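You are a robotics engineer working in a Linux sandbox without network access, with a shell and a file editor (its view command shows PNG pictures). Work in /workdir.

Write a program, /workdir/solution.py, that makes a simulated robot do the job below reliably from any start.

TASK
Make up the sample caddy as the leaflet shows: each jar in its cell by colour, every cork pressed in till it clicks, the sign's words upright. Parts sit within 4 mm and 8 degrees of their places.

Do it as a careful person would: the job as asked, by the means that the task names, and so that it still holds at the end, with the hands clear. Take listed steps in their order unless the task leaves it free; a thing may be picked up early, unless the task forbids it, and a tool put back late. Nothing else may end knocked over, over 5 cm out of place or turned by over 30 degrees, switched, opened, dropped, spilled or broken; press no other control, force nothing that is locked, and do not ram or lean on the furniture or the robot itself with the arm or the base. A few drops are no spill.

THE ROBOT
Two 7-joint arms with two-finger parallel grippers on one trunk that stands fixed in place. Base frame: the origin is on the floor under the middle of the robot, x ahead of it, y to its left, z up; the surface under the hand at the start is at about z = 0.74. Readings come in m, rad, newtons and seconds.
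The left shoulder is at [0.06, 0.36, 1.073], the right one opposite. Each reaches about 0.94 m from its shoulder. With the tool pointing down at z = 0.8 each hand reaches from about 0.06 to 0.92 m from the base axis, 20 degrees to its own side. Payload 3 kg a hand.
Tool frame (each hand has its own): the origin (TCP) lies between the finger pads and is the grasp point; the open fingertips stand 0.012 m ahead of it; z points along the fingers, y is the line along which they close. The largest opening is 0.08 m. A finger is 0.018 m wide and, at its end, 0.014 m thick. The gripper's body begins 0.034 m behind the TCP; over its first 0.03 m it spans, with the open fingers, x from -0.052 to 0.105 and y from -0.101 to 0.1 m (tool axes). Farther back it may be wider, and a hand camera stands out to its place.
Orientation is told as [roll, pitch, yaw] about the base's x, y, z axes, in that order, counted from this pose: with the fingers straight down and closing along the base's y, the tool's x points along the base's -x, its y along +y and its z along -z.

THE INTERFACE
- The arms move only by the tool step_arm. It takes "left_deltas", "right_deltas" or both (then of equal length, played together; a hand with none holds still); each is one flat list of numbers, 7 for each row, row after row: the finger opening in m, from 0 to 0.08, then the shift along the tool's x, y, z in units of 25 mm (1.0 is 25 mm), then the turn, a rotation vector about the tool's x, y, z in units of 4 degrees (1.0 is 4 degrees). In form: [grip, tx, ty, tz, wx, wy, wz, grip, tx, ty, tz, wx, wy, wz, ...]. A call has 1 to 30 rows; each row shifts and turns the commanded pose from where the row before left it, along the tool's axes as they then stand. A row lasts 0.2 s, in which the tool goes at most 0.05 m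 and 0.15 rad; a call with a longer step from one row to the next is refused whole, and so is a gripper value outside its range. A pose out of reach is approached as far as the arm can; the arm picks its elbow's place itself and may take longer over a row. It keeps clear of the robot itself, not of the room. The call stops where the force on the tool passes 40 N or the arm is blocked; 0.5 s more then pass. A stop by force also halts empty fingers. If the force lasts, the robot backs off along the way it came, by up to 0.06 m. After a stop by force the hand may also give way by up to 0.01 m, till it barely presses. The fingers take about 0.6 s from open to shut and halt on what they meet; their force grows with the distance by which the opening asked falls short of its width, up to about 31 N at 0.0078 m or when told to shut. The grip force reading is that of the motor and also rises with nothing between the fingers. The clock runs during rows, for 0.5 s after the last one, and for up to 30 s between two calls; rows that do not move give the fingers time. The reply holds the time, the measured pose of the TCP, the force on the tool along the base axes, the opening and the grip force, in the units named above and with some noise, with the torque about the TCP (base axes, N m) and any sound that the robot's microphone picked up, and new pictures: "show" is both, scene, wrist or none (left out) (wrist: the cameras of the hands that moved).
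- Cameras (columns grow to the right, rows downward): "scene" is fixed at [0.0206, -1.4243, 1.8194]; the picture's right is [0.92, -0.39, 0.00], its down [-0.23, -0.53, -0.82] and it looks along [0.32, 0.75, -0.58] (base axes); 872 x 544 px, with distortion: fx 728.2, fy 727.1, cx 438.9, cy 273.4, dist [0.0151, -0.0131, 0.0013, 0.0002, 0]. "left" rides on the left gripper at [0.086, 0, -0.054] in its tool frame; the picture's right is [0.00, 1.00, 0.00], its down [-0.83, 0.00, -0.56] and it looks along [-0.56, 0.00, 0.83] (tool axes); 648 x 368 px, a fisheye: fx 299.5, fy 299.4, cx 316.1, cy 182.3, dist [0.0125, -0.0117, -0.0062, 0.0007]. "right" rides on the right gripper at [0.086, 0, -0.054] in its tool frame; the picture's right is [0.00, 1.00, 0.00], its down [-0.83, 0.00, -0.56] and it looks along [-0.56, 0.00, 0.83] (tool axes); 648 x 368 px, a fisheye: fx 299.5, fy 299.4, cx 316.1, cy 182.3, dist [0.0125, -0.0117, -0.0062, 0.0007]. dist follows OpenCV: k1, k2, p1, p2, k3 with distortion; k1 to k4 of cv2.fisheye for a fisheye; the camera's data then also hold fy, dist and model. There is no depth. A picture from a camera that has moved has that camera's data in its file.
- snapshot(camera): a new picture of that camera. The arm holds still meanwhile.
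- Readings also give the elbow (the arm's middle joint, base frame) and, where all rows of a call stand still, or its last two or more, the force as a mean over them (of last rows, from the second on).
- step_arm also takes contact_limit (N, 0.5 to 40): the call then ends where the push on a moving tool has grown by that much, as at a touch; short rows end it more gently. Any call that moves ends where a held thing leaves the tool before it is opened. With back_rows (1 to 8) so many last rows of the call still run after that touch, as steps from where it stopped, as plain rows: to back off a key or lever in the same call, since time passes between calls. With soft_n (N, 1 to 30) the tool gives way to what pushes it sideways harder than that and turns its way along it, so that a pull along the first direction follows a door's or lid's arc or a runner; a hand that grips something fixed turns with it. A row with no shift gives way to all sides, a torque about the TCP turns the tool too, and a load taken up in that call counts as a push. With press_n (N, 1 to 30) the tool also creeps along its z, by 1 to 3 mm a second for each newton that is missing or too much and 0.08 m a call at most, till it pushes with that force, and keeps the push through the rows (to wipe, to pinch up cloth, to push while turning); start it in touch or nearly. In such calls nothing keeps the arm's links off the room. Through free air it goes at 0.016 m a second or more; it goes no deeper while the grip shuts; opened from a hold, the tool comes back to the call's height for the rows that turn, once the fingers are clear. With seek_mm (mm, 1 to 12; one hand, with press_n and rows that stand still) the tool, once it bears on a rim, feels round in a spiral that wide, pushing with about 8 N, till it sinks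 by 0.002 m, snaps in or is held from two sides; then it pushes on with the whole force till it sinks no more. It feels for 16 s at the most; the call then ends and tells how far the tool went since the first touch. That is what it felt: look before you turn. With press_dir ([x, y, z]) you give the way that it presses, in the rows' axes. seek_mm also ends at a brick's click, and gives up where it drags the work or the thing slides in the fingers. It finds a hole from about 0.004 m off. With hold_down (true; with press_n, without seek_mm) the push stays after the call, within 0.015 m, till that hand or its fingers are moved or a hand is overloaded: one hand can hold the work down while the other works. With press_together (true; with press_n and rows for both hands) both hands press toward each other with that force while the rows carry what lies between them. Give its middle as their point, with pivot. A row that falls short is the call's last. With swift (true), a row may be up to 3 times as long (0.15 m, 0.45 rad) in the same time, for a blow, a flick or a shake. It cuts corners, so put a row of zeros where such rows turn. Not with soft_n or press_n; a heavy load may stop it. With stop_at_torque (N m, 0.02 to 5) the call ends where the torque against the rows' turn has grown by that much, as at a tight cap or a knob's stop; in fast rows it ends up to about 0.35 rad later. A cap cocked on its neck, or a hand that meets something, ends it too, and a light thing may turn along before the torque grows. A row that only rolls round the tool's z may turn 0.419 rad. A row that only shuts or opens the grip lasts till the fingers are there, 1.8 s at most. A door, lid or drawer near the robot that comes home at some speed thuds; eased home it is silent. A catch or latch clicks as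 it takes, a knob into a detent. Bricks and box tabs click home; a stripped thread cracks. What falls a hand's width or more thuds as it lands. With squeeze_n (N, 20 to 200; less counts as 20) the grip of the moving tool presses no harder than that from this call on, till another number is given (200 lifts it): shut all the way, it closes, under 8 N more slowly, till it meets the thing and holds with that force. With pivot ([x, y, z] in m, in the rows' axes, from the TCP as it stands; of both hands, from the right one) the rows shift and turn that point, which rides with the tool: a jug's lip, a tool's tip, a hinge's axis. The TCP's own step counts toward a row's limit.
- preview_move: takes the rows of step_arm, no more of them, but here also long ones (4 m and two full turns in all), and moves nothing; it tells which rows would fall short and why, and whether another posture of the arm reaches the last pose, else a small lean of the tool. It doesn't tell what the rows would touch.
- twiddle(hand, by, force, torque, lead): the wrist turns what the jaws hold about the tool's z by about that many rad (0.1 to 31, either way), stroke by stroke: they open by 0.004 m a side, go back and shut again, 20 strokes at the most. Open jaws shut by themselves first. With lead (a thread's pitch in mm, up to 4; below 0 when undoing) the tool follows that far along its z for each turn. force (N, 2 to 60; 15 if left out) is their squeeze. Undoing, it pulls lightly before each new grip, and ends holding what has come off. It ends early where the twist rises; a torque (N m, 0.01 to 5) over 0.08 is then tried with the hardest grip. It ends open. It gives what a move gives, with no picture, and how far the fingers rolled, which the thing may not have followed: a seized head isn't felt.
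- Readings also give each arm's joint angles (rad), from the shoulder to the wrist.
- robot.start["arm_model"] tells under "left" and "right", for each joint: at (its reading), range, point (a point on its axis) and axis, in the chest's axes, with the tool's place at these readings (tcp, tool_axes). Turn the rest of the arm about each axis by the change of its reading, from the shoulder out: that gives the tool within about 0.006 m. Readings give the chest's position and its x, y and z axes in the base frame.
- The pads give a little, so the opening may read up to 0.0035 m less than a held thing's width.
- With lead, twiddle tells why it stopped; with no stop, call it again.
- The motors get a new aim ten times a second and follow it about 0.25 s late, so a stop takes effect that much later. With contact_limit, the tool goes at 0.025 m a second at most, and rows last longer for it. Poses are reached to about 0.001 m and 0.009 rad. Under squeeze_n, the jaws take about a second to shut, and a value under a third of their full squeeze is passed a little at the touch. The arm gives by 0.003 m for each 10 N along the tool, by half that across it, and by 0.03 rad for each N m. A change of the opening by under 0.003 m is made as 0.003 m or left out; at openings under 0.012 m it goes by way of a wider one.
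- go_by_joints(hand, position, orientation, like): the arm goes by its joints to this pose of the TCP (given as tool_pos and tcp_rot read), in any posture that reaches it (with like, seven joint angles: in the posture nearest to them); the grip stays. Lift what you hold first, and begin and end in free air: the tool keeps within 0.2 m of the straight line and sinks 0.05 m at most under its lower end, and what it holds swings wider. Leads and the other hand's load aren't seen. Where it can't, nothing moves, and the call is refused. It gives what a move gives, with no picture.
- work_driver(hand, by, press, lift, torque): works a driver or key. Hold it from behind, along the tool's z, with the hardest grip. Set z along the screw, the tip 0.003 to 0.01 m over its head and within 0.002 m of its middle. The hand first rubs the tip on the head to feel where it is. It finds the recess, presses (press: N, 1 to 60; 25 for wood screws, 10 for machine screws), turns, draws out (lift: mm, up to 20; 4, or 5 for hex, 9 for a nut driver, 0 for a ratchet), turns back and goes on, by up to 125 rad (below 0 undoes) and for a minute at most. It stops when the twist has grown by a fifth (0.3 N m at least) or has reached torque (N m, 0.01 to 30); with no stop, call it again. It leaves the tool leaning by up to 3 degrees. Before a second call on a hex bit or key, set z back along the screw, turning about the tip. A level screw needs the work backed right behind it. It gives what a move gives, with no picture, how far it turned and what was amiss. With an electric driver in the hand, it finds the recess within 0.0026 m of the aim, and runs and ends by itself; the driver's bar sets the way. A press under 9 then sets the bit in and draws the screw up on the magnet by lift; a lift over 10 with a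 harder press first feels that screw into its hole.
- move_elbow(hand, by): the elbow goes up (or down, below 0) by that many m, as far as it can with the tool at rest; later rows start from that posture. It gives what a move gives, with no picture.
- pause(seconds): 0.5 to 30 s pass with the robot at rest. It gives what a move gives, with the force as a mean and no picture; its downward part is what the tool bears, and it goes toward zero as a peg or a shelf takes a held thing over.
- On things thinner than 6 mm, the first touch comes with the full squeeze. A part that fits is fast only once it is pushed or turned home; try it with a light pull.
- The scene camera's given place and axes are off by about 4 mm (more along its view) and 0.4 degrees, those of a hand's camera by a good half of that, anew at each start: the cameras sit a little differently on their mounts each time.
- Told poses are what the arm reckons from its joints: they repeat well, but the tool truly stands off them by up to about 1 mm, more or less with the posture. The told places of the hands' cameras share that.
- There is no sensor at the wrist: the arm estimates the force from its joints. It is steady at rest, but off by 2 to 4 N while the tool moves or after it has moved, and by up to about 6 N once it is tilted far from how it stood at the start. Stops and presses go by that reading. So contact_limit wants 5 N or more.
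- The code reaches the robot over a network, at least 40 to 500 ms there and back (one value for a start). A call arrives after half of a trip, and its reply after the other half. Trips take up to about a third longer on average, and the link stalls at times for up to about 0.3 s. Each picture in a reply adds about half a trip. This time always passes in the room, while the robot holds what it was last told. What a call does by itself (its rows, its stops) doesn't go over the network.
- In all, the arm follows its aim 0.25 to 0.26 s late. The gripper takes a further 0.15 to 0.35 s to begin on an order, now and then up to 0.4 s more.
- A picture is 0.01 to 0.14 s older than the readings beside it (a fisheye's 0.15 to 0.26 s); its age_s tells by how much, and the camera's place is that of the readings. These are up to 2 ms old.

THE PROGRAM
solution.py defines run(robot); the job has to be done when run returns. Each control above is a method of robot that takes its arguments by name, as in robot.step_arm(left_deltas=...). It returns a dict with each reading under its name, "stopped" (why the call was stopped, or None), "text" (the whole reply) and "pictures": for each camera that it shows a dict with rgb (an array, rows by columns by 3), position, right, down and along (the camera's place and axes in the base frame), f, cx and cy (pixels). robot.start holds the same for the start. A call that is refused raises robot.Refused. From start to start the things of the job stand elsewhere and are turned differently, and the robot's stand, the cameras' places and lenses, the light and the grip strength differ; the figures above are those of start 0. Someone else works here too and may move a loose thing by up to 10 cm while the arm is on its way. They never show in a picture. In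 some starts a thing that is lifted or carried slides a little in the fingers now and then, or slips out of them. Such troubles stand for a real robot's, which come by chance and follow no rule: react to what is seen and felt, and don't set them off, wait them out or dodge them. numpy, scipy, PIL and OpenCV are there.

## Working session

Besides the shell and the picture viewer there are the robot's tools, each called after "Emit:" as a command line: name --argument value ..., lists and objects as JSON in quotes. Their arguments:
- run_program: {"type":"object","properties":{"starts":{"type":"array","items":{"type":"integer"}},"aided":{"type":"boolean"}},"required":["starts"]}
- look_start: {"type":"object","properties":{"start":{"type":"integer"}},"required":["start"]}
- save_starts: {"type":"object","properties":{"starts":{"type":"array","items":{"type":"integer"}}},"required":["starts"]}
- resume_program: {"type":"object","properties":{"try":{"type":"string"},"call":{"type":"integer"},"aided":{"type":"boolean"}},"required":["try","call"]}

Start 0 reads:
time_s: 0.0
left_tool_pos: [0.4798, 0.0708, 1.0075]
left_tcp_rot: [0.0, 0.0, 0.0]
left_ft_force: [0.0, 0.0, 0.0]
left_moment: [0.0, 0.0, 0.0]
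left_gripper_width: 0.0799
left_grip_force: 0.0
left_joint angles: [0.522, -0.035, 0.082, 2.285, 0.003, 0.892, 0.6]
left_elbow: [0.118, 0.319, 1.3921]
right_tool_pos: [0.4695, -0.3581, 1.0712]
right_tcp_rot: [0.0, 0.0, 0.0]
right_ft_force: [0.0, 0.0, 0.0]
right_moment: [0.0, 0.0, 0.0]
right_gripper_width: 0.0799
right_grip_force: 0.0
right_joint angles: [-0.002, -0.421, 0.005, 2.505, 0.003, 1.056, 0.002]
right_elbow: [0.006, -0.3591, 1.3949]
chest position: [-0.0, 0.0, 1.073]
chest axes: [[1.0, 0.0, 0.0], [0.0, 1.0, 0.0], [0.0, 0.0, 1.0]]
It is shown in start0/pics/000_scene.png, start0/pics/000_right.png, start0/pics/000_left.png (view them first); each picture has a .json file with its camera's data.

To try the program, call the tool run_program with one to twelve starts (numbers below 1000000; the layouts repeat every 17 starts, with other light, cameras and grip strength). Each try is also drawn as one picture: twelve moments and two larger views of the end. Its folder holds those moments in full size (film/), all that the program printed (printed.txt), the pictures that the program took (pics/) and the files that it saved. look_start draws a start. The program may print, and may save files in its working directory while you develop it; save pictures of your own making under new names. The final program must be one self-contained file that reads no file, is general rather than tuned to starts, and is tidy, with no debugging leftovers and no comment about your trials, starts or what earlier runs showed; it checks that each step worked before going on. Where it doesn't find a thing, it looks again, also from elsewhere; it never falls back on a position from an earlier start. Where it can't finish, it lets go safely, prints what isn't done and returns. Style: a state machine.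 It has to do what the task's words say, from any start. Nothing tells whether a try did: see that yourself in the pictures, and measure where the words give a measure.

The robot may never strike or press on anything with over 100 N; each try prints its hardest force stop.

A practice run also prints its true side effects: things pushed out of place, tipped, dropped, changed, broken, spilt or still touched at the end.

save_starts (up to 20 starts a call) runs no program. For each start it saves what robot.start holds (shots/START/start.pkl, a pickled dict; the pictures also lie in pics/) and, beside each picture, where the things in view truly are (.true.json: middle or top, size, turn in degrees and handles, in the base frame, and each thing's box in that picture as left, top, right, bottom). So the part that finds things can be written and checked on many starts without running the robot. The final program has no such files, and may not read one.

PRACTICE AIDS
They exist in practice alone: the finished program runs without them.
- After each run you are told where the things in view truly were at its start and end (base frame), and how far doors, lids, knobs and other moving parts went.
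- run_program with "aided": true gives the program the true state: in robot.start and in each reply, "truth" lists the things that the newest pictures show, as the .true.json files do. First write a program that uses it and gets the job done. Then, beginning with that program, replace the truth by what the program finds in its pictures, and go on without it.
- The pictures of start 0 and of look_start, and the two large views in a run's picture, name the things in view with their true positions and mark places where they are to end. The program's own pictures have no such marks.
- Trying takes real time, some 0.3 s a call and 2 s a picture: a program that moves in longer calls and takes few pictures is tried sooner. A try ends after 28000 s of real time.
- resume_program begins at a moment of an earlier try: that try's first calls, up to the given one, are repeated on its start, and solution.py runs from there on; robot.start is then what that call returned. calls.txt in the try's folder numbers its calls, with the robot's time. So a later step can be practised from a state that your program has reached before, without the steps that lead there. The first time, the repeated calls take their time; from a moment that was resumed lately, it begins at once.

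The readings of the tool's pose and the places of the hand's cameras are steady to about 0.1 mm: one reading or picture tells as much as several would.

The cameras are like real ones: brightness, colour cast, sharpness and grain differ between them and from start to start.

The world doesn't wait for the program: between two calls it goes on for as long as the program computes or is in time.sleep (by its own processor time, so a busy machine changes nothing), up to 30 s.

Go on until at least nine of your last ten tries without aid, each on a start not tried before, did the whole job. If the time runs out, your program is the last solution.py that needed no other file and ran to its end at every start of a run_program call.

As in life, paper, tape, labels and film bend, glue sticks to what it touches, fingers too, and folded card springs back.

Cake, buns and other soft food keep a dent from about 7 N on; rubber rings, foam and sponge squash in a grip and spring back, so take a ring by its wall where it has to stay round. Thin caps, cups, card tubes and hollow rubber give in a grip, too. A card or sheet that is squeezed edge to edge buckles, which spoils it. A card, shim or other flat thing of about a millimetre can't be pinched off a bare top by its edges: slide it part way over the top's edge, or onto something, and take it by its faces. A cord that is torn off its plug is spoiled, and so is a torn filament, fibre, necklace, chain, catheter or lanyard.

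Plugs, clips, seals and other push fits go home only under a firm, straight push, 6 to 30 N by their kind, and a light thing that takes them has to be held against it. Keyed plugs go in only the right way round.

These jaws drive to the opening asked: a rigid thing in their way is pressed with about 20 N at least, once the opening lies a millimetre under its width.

```bash
cd /workdir; ls -laR . | head -50; cat start0/pics/*.json; nproc; free -g; python3 -c "import cv2, numpy, scipy; print(cv2.__version__, numpy.__version__, scipy.__version__)"
```

```text
.:
total 16
drwxr-xr-x  4 agent agent 4096 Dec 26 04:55 .
drwxr-xr-x 22 root  root  4096 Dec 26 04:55 ..
drwxr-xr-x  2 agent agent 4096 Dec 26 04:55 pics
drwxr-xr-x  3 agent agent 4096 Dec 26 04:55 start0

./pics:
total 8
drwxr-xr-x 2 agent agent 4096 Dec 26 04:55 .
drwxr-xr-x 4 agent agent 4096 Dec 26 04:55 ..

./start0:
total 12
drwxr-xr-x 3 agent agent 4096 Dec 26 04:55 .
drwxr-xr-x 4 agent agent 4096 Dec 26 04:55 ..
drwxr-xr-x 2 agent agent 4096 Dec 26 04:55 pics

./start0/pics:
total 1428
drwxr-xr-x 2 agent agent   4096 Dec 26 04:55 .
drwxr-xr-x 3 agent agent   4096 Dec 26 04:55 ..
-rw-r--r-- 1 agent agent    269 Jan  1  1970 000_left.json
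-rw-r--r-- 1 agent agent 347709 Jan  1  1970 000_left.png
-rw-r--r-- 1 agent agent    274 Jan  1  1970 000_right.json
-rw-r--r-- 1 agent agent 338332 Jan  1  1970 000_right.png
-rw-r--r-- 1 agent agent    277 Jan  1  1970 000_scene.json
-rw-r--r-- 1 agent agent 751551 Jan  1  1970 000_scene.png
{"position": [0.3936, 0.07, 1.0621], "right": [0.0001, 1.0, 0.0013], "down": [0.8267, -0.0009, 0.5625], "along": [0.5626, 0.001, -0.8268], "f": 299.5, "cx": 316.1, "cy": 182.3, "fy": 299.4, "dist": [0.0125, -0.0117, -0.0062, 0.0007], "model": "fisheye", "age_s": 0.216}{"position": [0.3848, -0.3569, 1.1256], "right": [-0.0003, 1.0, 0.0017], "down": [0.8263, -0.0007, 0.5633], "along": [0.5633, 0.0015, -0.8263], "f": 299.5, "cx": 316.1, "cy": 182.3, "fy": 299.4, "dist": [0.0125, -0.0117, -0.0062, 0.0007], "model": "fisheye", "age_s": 0.234}{"position": [0.0206, -1.4243, 1.8194], "right": [0.9189, -0.3945, 0.0], "down": [-0.2285, -0.5322, -0.8152], "along": [0.3216, 0.7491, -0.5792], "f": 728.2, "cx": 438.9, "cy": 273.4, "fy": 727.1, "dist": [0.0151, -0.0131, 0.0013, 0.0002, 0], "model": "radial", "age_s": 0.037}2
               total        used        free      shared  buff/cache   available
Mem:               3           0           3           0           0           3
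Swap:              0           0           0
4.12.0 2.3.5 1.16.1
```

View /workdir/start0/pics/000_scene.png

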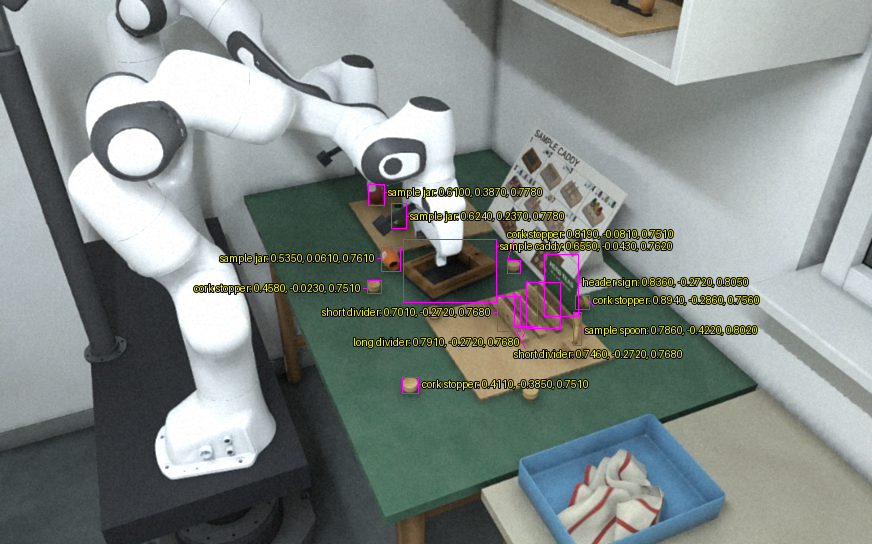

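View /workdir/start0/pics/000_left.png

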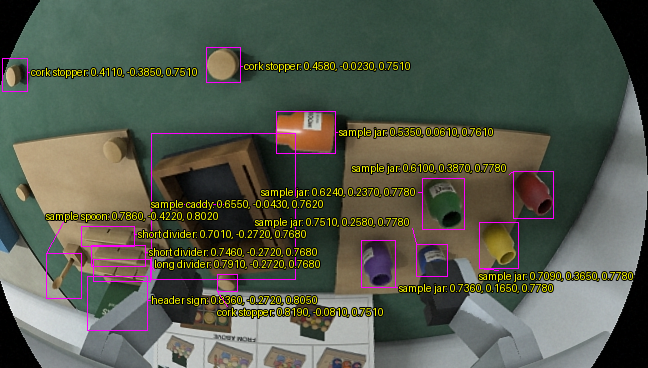

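View /workdir/start0/pics/000_right.png

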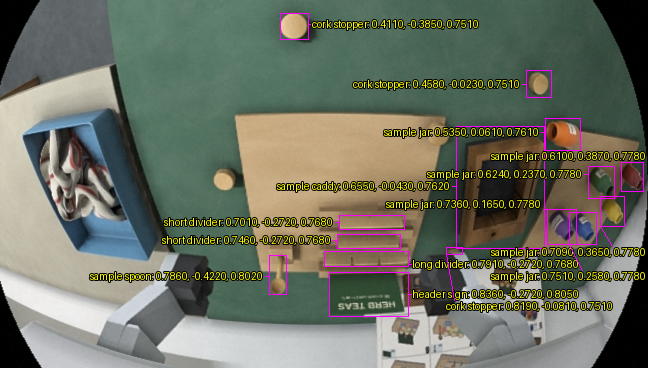

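Emit:
save_starts --starts '[0,1,2,3,4,5,6,7,8,9,10,11,12,13,14,15,16]'

```text
shots/0: start.pkl, pics/000_scene.true.json, pics/000_right.true.json, pics/000_left.true.json
shots/1: start.pkl, pics/000_scene.true.json, pics/000_right.true.json, pics/000_left.true.json
shots/2: start.pkl, pics/000_scene.true.json, pics/000_right.true.json, pics/000_left.true.json
shots/3: start.pkl, pics/000_scene.true.json, pics/000_right.true.json, pics/000_left.true.json
shots/4: start.pkl, pics/000_scene.true.json, pics/000_right.true.json, pics/000_left.true.json
shots/5: start.pkl, pics/000_scene.true.json, pics/000_right.true.json, pics/000_left.true.json
shots/6: start.pkl, pics/000_scene.true.json, pics/000_right.true.json, pics/000_left.true.json
shots/7: start.pkl, pics/000_scene.true.json, pics/000_right.true.json, pics/000_left.true.json
shots/8: start.pkl, pics/000_scene.true.json, pics/000_right.true.json, pics/000_left.true.json
shots/9: start.pkl, pics/000_scene.true.json, pics/000_right.true.json, pics/000_left.true.json
shots/10: start.pkl, pics/000_scene.true.json, pics/000_right.true.json, pics/000_left.true.json
shots/11: start.pkl, pics/000_scene.true.json, pics/000_right.true.json, pics/000_left.true.json
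shots/12: start.pkl, pics/000_scene.true.json, pics/000_right.true.json, pics/000_left.true.json
shots/13: start.pkl, pics/000_scene.true.json, pics/000_right.true.json, pics/000_left.true.json
shots/14: start.pkl, pics/000_scene.true.json, pics/000_right.true.json, pics/000_left.true.json
shots/15: start.pkl, pics/000_scene.true.json, pics/000_right.true.json, pics/000_left.true.json
shots/16: start.pkl, pics/000_scene.true.json, pics/000_right.true.json, pics/000_left.true.json
```

```bash
cd /workdir; ls -R shots/0; for f in shots/0/pics/*.true.json; do echo $f; cat $f; echo; done; python3 -c "
import pickle
s=pickle.load(open('shots/0/start.pkl','rb'))
for k,v in s.items():
    if k=='pictures':
        for c,p in v.items(): print(c,{a:(b if a!='rgb' else b.shape) for a,b in p.items()})
    else: print(k,v)
"
```

```text
shots/0:
pics
start.pkl

shots/0/pics:
000_left.json
000_left.png
000_left.true.json
000_right.json
000_right.png
000_right.true.json
000_scene.json
000_scene.png
000_scene.true.json
shots/0/pics/000_left.true.json
{"time_s": 0.0, "things": [{"name": "sample caddy", "centre": [0.655, -0.043, 0.762], "size": [0.196, 0.13, 0.044], "yaw": 12.0, "tilt": 0, "foot_top_z": [0.74, 0.784], "box": [151, 133, 295, 279]}, {"name": "long divider", "centre": [0.791, -0.272, 0.768], "size": [0.151, 0.003, 0.04], "yaw": -90.0, "tilt": 0, "foot_top_z": [0.748, 0.788], "box": [93, 259, 150, 281]}, {"name": "short divider", "centre": [0.746, -0.272, 0.768], "size": [0.102, 0.003, 0.04], "yaw": -90.0, "tilt": 0, "foot_top_z": [0.748, 0.788], "box": [91, 245, 145, 266]}, {"name": "short divider", "centre": [0.701, -0.272, 0.768], "size": [0.102, 0.003, 0.04], "yaw": -90.0, "tilt": 0, "foot_top_z": [0.748, 0.788], "box": [81, 226, 134, 246]}, {"name": "sample jar", "centre":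 [0.624, 0.237, 0.778], "size": [0.043, 0.043, 0.06], "yaw": -80.0, "tilt": 0, "foot_top_z": [0.748, 0.808], "box": [422, 178, 464, 229]}, {"name": "sample jar", "centre": [0.709, 0.365, 0.778], "size": [0.043, 0.043, 0.06], "yaw": 70.0, "tilt": 0, "foot_top_z": [0.748, 0.808], "box": [479, 222, 518, 268]}, {"name": "sample jar", "centre": [0.61, 0.387, 0.778], "size": [0.043, 0.043, 0.06], "yaw": -141.0, "tilt": 0, "foot_top_z": [0.748, 0.808], "box": [513, 171, 553, 218]}, {"name": "sample jar", "centre": [0.736, 0.165, 0.778], "size": [0.043, 0.043, 0.06], "yaw": -16.0, "tilt": 0, "foot_top_z": [0.748, 0.808], "box": [361, 240, 395, 287]}, {"name": "sample jar", "centre": [0.535, 0.061, 0.761], "size": [0.043, 0.043, 0.06], "yaw": 175.0, "tilt": 90, "foot_top_z": [0.736, 0.786], "box": [276, 111, 335, 153]}, {"name": "sample jar", "centre": [0.751, 0.258, 0.778], "size": [0.043, 0.043, 0.06], "yaw": -90.0, "tilt": 0, "foot_top_z": [0.748, 0.808], "box": [416, 244, 447, 276]}, {"name": "sample spoon", "centre": [0.786, -0.422, 0.802], "size": [0.025, 0.01, 0.109], "yaw": -90.0, "tilt": 0, "foot_top_z": [0.748, 0.857], "box": [46, 253, 81, 298]}, {"name": "header sign", "centre": [0.836, -0.272, 0.805], "size": [0.13, 0.003, 0.115], "yaw": -90.0, "tilt": 0, "foot_top_z": [0.748, 0.863], "box": [87, 276, 147, 330]}, {"name": "cork stopper", "centre": [0.411, -0.385, 0.751], "size": [0.032, 0.032, 0.023], "yaw": 25.0, "tilt": 0, "foot_top_z": [0.74, 0.763], "box": [2, 58, 27, 91]}, {"name": "cork stopper", "centre": [0.894, -0.286, 0.756], "size": [0.032, 0.032, 0.023], "yaw": 64.0, "tilt": 94, "foot_top_z": [0.737, 0.775]}, {"name": "cork stopper", "centre": [0.458, -0.023, 0.751], "size": [0.032, 0.032, 0.023], "yaw": -99.0, "tilt": 0, "foot_top_z": [0.74, 0.763], "box":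 [206, 47, 240, 82]}, {"name": "cork stopper", "centre": [0.819, -0.081, 0.751], "size": [0.032, 0.032, 0.023], "yaw": 173.0, "tilt": 0, "foot_top_z": [0.74, 0.763], "box": [217, 274, 237, 291]}]}
shots/0/pics/000_right.true.json
{"time_s": 0.0, "things": [{"name": "sample caddy", "centre": [0.655, -0.043, 0.762], "size": [0.196, 0.13, 0.044], "yaw": 12.0, "tilt": 0, "foot_top_z": [0.74, 0.784], "box": [456, 126, 544, 248]}, {"name": "long divider", "centre": [0.791, -0.272, 0.768], "size": [0.151, 0.003, 0.04], "yaw": -90.0, "tilt": 0, "foot_top_z": [0.748, 0.788], "box": [324, 251, 408, 266]}, {"name": "short divider", "centre": [0.746, -0.272, 0.768], "size": [0.102, 0.003, 0.04], "yaw": -90.0, "tilt": 0, "foot_top_z": [0.748, 0.788], "box": [337, 234, 400, 248]}, {"name": "short divider", "centre": [0.701, -0.272, 0.768], "size": [0.102, 0.003, 0.04], "yaw": -90.0, "tilt": 0, "foot_top_z": [0.748, 0.788], "box": [339, 215, 404, 229]}, {"name": "sample jar", "centre": [0.624, 0.237, 0.778], "size": [0.043, 0.043, 0.06], "yaw": -80.0, "tilt": 0, "foot_top_z": [0.748, 0.808], "box": [588, 166, 614, 198]}, {"name": "sample jar", "centre": [0.709, 0.365, 0.778], "size": [0.043, 0.043, 0.06], "yaw": 70.0, "tilt": 0, "foot_top_z": [0.748, 0.808], "box": [600, 196, 624, 226]}, {"name": "sample jar", "centre": [0.61, 0.387, 0.778], "size": [0.043, 0.043, 0.06], "yaw": -141.0, "tilt": 0, "foot_top_z": [0.748, 0.808], "box": [621, 162, 643, 191]}, {"name": "sample jar", "centre": [0.736, 0.165, 0.778], "size": [0.043, 0.043, 0.06], "yaw": -16.0, "tilt": 0, "foot_top_z": [0.748, 0.808], "box": [547, 209, 576, 244]}, {"name": "sample jar", "centre": [0.535, 0.061, 0.761], "size": [0.043, 0.043, 0.06], "yaw": 175.0, "tilt": 90, "foot_top_z": [0.736, 0.786], "box": [545, 118, 580,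 150]}, {"name": "sample jar", "centre": [0.751, 0.258, 0.778], "size": [0.043, 0.043, 0.06], "yaw": -90.0, "tilt": 0, "foot_top_z": [0.748, 0.808], "box": [569, 212, 596, 244]}, {"name": "sample spoon", "centre": [0.786, -0.422, 0.802], "size": [0.025, 0.01, 0.109], "yaw": -90.0, "tilt": 0, "foot_top_z": [0.748, 0.857], "box": [269, 255, 286, 294]}, {"name": "header sign", "centre": [0.836, -0.272, 0.805], "size": [0.13, 0.003, 0.115], "yaw": -90.0, "tilt": 0, "foot_top_z": [0.748, 0.863], "box": [329, 272, 408, 316]}, {"name": "cork stopper", "centre": [0.411, -0.385, 0.751], "size": [0.032, 0.032, 0.023], "yaw": 25.0, "tilt": 0, "foot_top_z": [0.74, 0.763], "box": [280, 13, 308, 39]}, {"name": "cork stopper", "centre": [0.894, -0.286, 0.756], "size": [0.032, 0.032, 0.023], "yaw": 64.0, "tilt": 94, "foot_top_z": [0.737, 0.775]}, {"name": "cork stopper", "centre": [0.458, -0.023, 0.751], "size": [0.032, 0.032, 0.023], "yaw": -99.0, "tilt": 0, "foot_top_z": [0.74, 0.763], "box": [526, 70, 551, 97]}, {"name": "cork stopper", "centre": [0.819, -0.081, 0.751], "size": [0.032, 0.032, 0.023], "yaw": 173.0, "tilt": 0, "foot_top_z": [0.74, 0.763], "box": [446, 247, 462, 254]}]}
shots/0/pics/000_scene.true.json
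{"time_s": 0.0, "things": [{"name": "sample caddy", "centre": [0.655, -0.043, 0.762], "size": [0.196, 0.13, 0.044], "yaw": 12.0, "tilt": 0, "foot_top_z": [0.74, 0.784], "box": [403, 239, 496, 302]}, {"name": "long divider", "centre": [0.791, -0.272, 0.768], "size": [0.151, 0.003, 0.04], "yaw": -90.0, "tilt": 0, "foot_top_z": [0.748, 0.788], "box": [526, 282, 560, 328]}, {"name": "short divider", "centre": [0.746, -0.272, 0.768], "size": [0.102, 0.003, 0.04], "yaw": -90.0, "tilt": 0, "foot_top_z": [0.748, 0.788], "box": [514, 291, 537, 326]}, {"name": "short divider", "centre": [0.701, -0.272, 0.768], "size": [0.102, 0.003, 0.04], "yaw": -90.0, "tilt": 0, "foot_top_z": [0.748, 0.788], "box": [497, 296, 520, 331]}, {"name": "sample jar", "centre": [0.624, 0.237, 0.778], "size": [0.043, 0.043, 0.06], "yaw": -80.0, "tilt": 0, "foot_top_z": [0.748, 0.808], "box": [391, 203, 406, 228]}, {"name": "sample jar", "centre": [0.709, 0.365, 0.778], "size": [0.043, 0.043, 0.06], "yaw": 70.0, "tilt": 0, "foot_top_z": [0.748, 0.808]}, {"name": "sample jar", "centre": [0.61, 0.387, 0.778], "size": [0.043, 0.043, 0.06], "yaw": -141.0, "tilt": 0, "foot_top_z": [0.748, 0.808], "box": [368, 184, 384, 205]}, {"name": "sample jar", "centre": [0.736, 0.165, 0.778], "size": [0.043, 0.043, 0.06], "yaw": -16.0, "tilt": 0, "foot_top_z": [0.748, 0.808]}, {"name": "sample jar", "centre": [0.535, 0.061, 0.761], "size": [0.043, 0.043, 0.06], "yaw": 175.0, "tilt": 90, "foot_top_z": [0.736, 0.786], "box": [381, 247, 400, 271]}, {"name": "sample jar", "centre": [0.751, 0.258, 0.778], "size": [0.043, 0.043, 0.06], "yaw": -90.0, "tilt": 0, "foot_top_z": [0.748, 0.808]}, {"name": "sample spoon", "centre": [0.786, -0.422, 0.802], "size": [0.025, 0.01, 0.109], "yaw": -90.0, "tilt": 0, "foot_top_z": [0.748, 0.857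], "box": [573, 312, 581, 345]}, {"name": "header sign", "centre": [0.836, -0.272, 0.805], "size": [0.13, 0.003, 0.115], "yaw": -90.0, "tilt": 0, "foot_top_z": [0.748, 0.863], "box": [544, 254, 578, 316]}, {"name": "cork stopper", "centre": [0.411, -0.385, 0.751], "size": [0.032, 0.032, 0.023], "yaw": 25.0, "tilt": 0, "foot_top_z": [0.74, 0.763], "box": [402, 377, 418, 393]}, {"name": "cork stopper", "centre": [0.894, -0.286, 0.756], "size": [0.032, 0.032, 0.023], "yaw": 64.0, "tilt": 94, "foot_top_z": [0.737, 0.775], "box": [575, 295, 589, 309]}, {"name": "cork stopper", "centre": [0.458, -0.023, 0.751], "size": [0.032, 0.032, 0.023], "yaw": -99.0, "tilt": 0, "foot_top_z": [0.74, 0.763], "box": [367, 280, 381, 293]}, {"name": "cork stopper", "centre": [0.819, -0.081, 0.751], "size": [0.032, 0.032, 0.023], "yaw": 173.0, "tilt": 0, "foot_top_z": [0.74, 0.763], "box": [507, 260, 520, 273]}]}
stopped None
text time_s: 0.0
left_tool_pos: [0.4798, 0.0708, 1.0075]
left_tcp_rot: [0.0, 0.0, 0.0]
left_ft_force: [0.0, 0.0, 0.0]
left_moment: [0.0, 0.0, 0.0]
left_gripper_width: 0.0799
left_grip_force: 0.0
left_joint angles: [0.522, -0.035, 0.082, 2.285, 0.003, 0.892, 0.6]
left_elbow: [0.118, 0.319, 1.3921]
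right_tool_pos: [0.4695, -0.3581, 1.0712]
right_tcp_rot: [0.0, 0.0, 0.0]
right_ft_force: [0.0, 0.0, 0.0]
right_moment: [0.0, 0.0, 0.0]
right_gripper_width: 0.0799
right_grip_force: 0.0
right_joint angles: [-0.002, -0.421, 0.005, 2.505, 0.003, 1.056, 0.002]
right_elbow: [0.006, -0.3591, 1.3949]
chest position: [-0.0, 0.0, 1.073]
chest axes: [[1.0, 0.0, 0.0], [0.0, 1.0, 0.0], [0.0, 0.0, 1.0]]
time_s 0.0
left_tool_pos [0.4798, 0.0708, 1.0075]
left_tcp_rot [0.0, 0.0, 0.0]
left_ft_force [0.0, 0.0, 0.0]
left_moment [0.0, 0.0, 0.0]
left_gripper_width 0.0799
left_grip_force 0.0
left_joint angles [0.522, -0.035, 0.082, 2.285, 0.003, 0.892, 0.6]
left_elbow [0.118, 0.319, 1.3921]
right_tool_pos [0.4695, -0.3581, 1.0712]
right_tcp_rot [0.0, 0.0, 0.0]
right_ft_force [0.0, 0.0, 0.0]
right_moment [0.0, 0.0, 0.0]
right_gripper_width 0.0799
right_grip_force 0.0
right_joint angles [-0.002, -0.421, 0.005, 2.505, 0.003, 1.056, 0.002]
right_elbow [0.006, -0.3591, 1.3949]
chest position [-0.0, 0.0, 1.073]
chest axes [[1.0, 0.0, 0.0], [0.0, 1.0, 0.0], [0.0, 0.0, 1.0]]
scene {'position': array([ 0.0206, -1.4243,  1.8194]), 'right': array([ 0.9189, -0.3945,  0.    ]), 'down': array([-0.2285, -0.5322, -0.8152]), 'along': array([ 0.3216,  0.7491, -0.5792]), 'f': 728.2, 'cx': 438.9, 'cy': 273.4, 'fy': 727.1, 'dist': array([ 0.0151, -0.0131,  0.0013,  0.0002,  0.    ]), 'model': 'radial', 'age_s': 0.037, 'rgb': (544, 872, 3)}
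right {'position': array([ 0.3848, -0.3569,  1.1256]), 'right': array([-3.0e-04,  1.0e+00,  1.7e-03]), 'down': array([ 8.263e-01, -7.000e-04,  5.633e-01]), 'along': array([ 0.5633,  0.0015, -0.8263]), 'f': 299.5, 'cx': 316.1, 'cy': 182.3, 'fy': 299.4, 'dist': array([ 0.0125, -0.0117, -0.0062,  0.0007]), 'model': 'fisheye', 'age_s': 0.234, 'rgb': (368, 648, 3)}
left {'position': array([0.3936, 0.07  , 1.0621]), 'right': array([1.0e-04, 1.0e+00, 1.3e-03]), 'down': array([ 0.8267, -0.0009,  0.5625]), 'along': array([ 0.5626,  0.001 , -0.8268]), 'f': 299.5, 'cx': 316.1, 'cy': 182.3, 'fy': 299.4, 'dist': array([ 0.0125, -0.0117, -0.0062,  0.0007]), 'model': 'fisheye', 'age_s': 0.216, 'rgb': (368, 648, 3)}
arm_model {'left': {'at': [0.52133, -0.03508, 0.08168, 2.28499, 0.00367, 0.89186, 0.60057], 'range': [[-2.86234, 2.86234], [-1.72788, 1.72788], [-2.86234, 2.86234], [0.10472, 3.03687], [-2.86234, 2.86234], [-0.57596, 3.12414], [-3.64774, 2.07694]], 'point': [[0.06, 0.36, 0.0], [0.06, 0.36, 0.0], [0.0504, 0.3655, 0.3158], [0.1183, 0.3188, 0.3187], [0.4073, 0.1203, 0.1417], [0.4073, 0.1203, 0.1417], [0.4799, 0.0706, 0.0347]], 'axis': [[0.0, 0.0, -1.0], [0.4981, 0.8671, 0.0], [0.0304, -0.0175, -0.9994], [0.5672, 0.8236, 0.0029], [-0.6419, 0.4398, 0.6281], [0.5652, 0.8249, 0.0], [0.0002, -0.0001, 1.0]], 'slides': [False, False, False, False, False, False, False], 'tcp': [0.4799, 0.0706, -0.0653], 'tool_axes': [[-1.0, 0.0001, 0.0002], [0.0001, 1.0, 0.0001], [-0.0002, 0.0001, -1.0]]}, 'right': {'at': [-0.00105, -0.42028, 0.00541, 2.5049, 0.00262, 1.05645, 0.00244], 'range': [[-2.86234, 2.86234], [-1.72788, 1.72788], [-2.86234, 2.86234], [0.10472, 3.03687], [-2.86234, 2.86234], [-0.57596, 3.12414], [-3.64774, 2.07694]], 'point': [[0.06, -0.36, 0.0], [0.06, -0.36, 0.0], [-0.0689, -0.3599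, 0.2885], [0.0064, -0.3595, 0.3222], [0.3813, -0.3583, 0.2052], [0.3813, -0.3583, 0.2052], [0.4694, -0.358, 0.0983]], 'axis': [[0.0, 0.0, 1.0], [0.001, 1.0, 0.0], [-0.408, 0.0004, 0.913], [-0.004, 1.0, -0.0022], [0.8708, 0.0024, -0.4916], [-0.0027, 1.0, 0.0001], [0.0004, 0.0001, -1.0]], 'slides': [False, False, False, False, False, False, False], 'tcp': [0.4694, -0.358, -0.0017], 'tool_axes': [[-1.0, -0.0003, -0.0004], [-0.0003, 1.0, 0.0001], [0.0004, 0.0001, -1.0]]}}
```

```bash
cd /workdir; mkdir -p v; cat > mont.py <<'EOF'
import sys, cv2, numpy as np
def mont(files, out, cols=2, scale=1.0, labels=None):
    ims=[cv2.imread(f) if isinstance(f,str) else f for f in files]
    ims=[cv2.resize(i,None,fx=scale,fy=scale,interpolation=cv2.INTER_CUBIC if scale>1 else cv2.INTER_AREA) for i in ims]
    h=max(i.shape[0] for i in ims); w=max(i.shape[1] for i in ims)
    rows=(len(ims)+cols-1)//cols
    M=np.zeros((rows*h,cols*w,3),np.uint8)
    for k,i in enumerate(ims):
        i=i.copy()
        lab=labels[k] if labels else (files[k][-28:] if isinstance(files[k],str) else str(k))
        cv2.putText(i,lab,(3,14),0,0.45,(0,255,255),1)
        M[(k//cols)*h:(k//cols)*h+i.shape[0],(k%cols)*w:(k%cols)*w+i.shape[1]]=i
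    cv2.imwrite(out,M)
if __name__=='__main__':
    mont(sys.argv[4:],sys.argv[1],int(sys.argv[2]),float(sys.argv[3]))
EOF
python3 - <<'EOF'
import cv2
from mont import mont
ims=[cv2.imread(f'shots/{i}/pics/000_scene.png') for i in range(17)]
mont(ims[:6],'v/s0.png',2,1.0)
mont(ims[6:12],'v/s1.png',2,1.0,[str(i) for i in range(6,12)])
mont(ims[12:],'v/s2.png',2,1.0,[str(i) for i in range(12,17)])
cv2.imwrite('v/a.png',cv2.resize(ims[0][110:420,330:680],None,fx=4,fy=4,interpolation=cv2.INTER_CUBIC))
EOF
```

```text
(no output)
```

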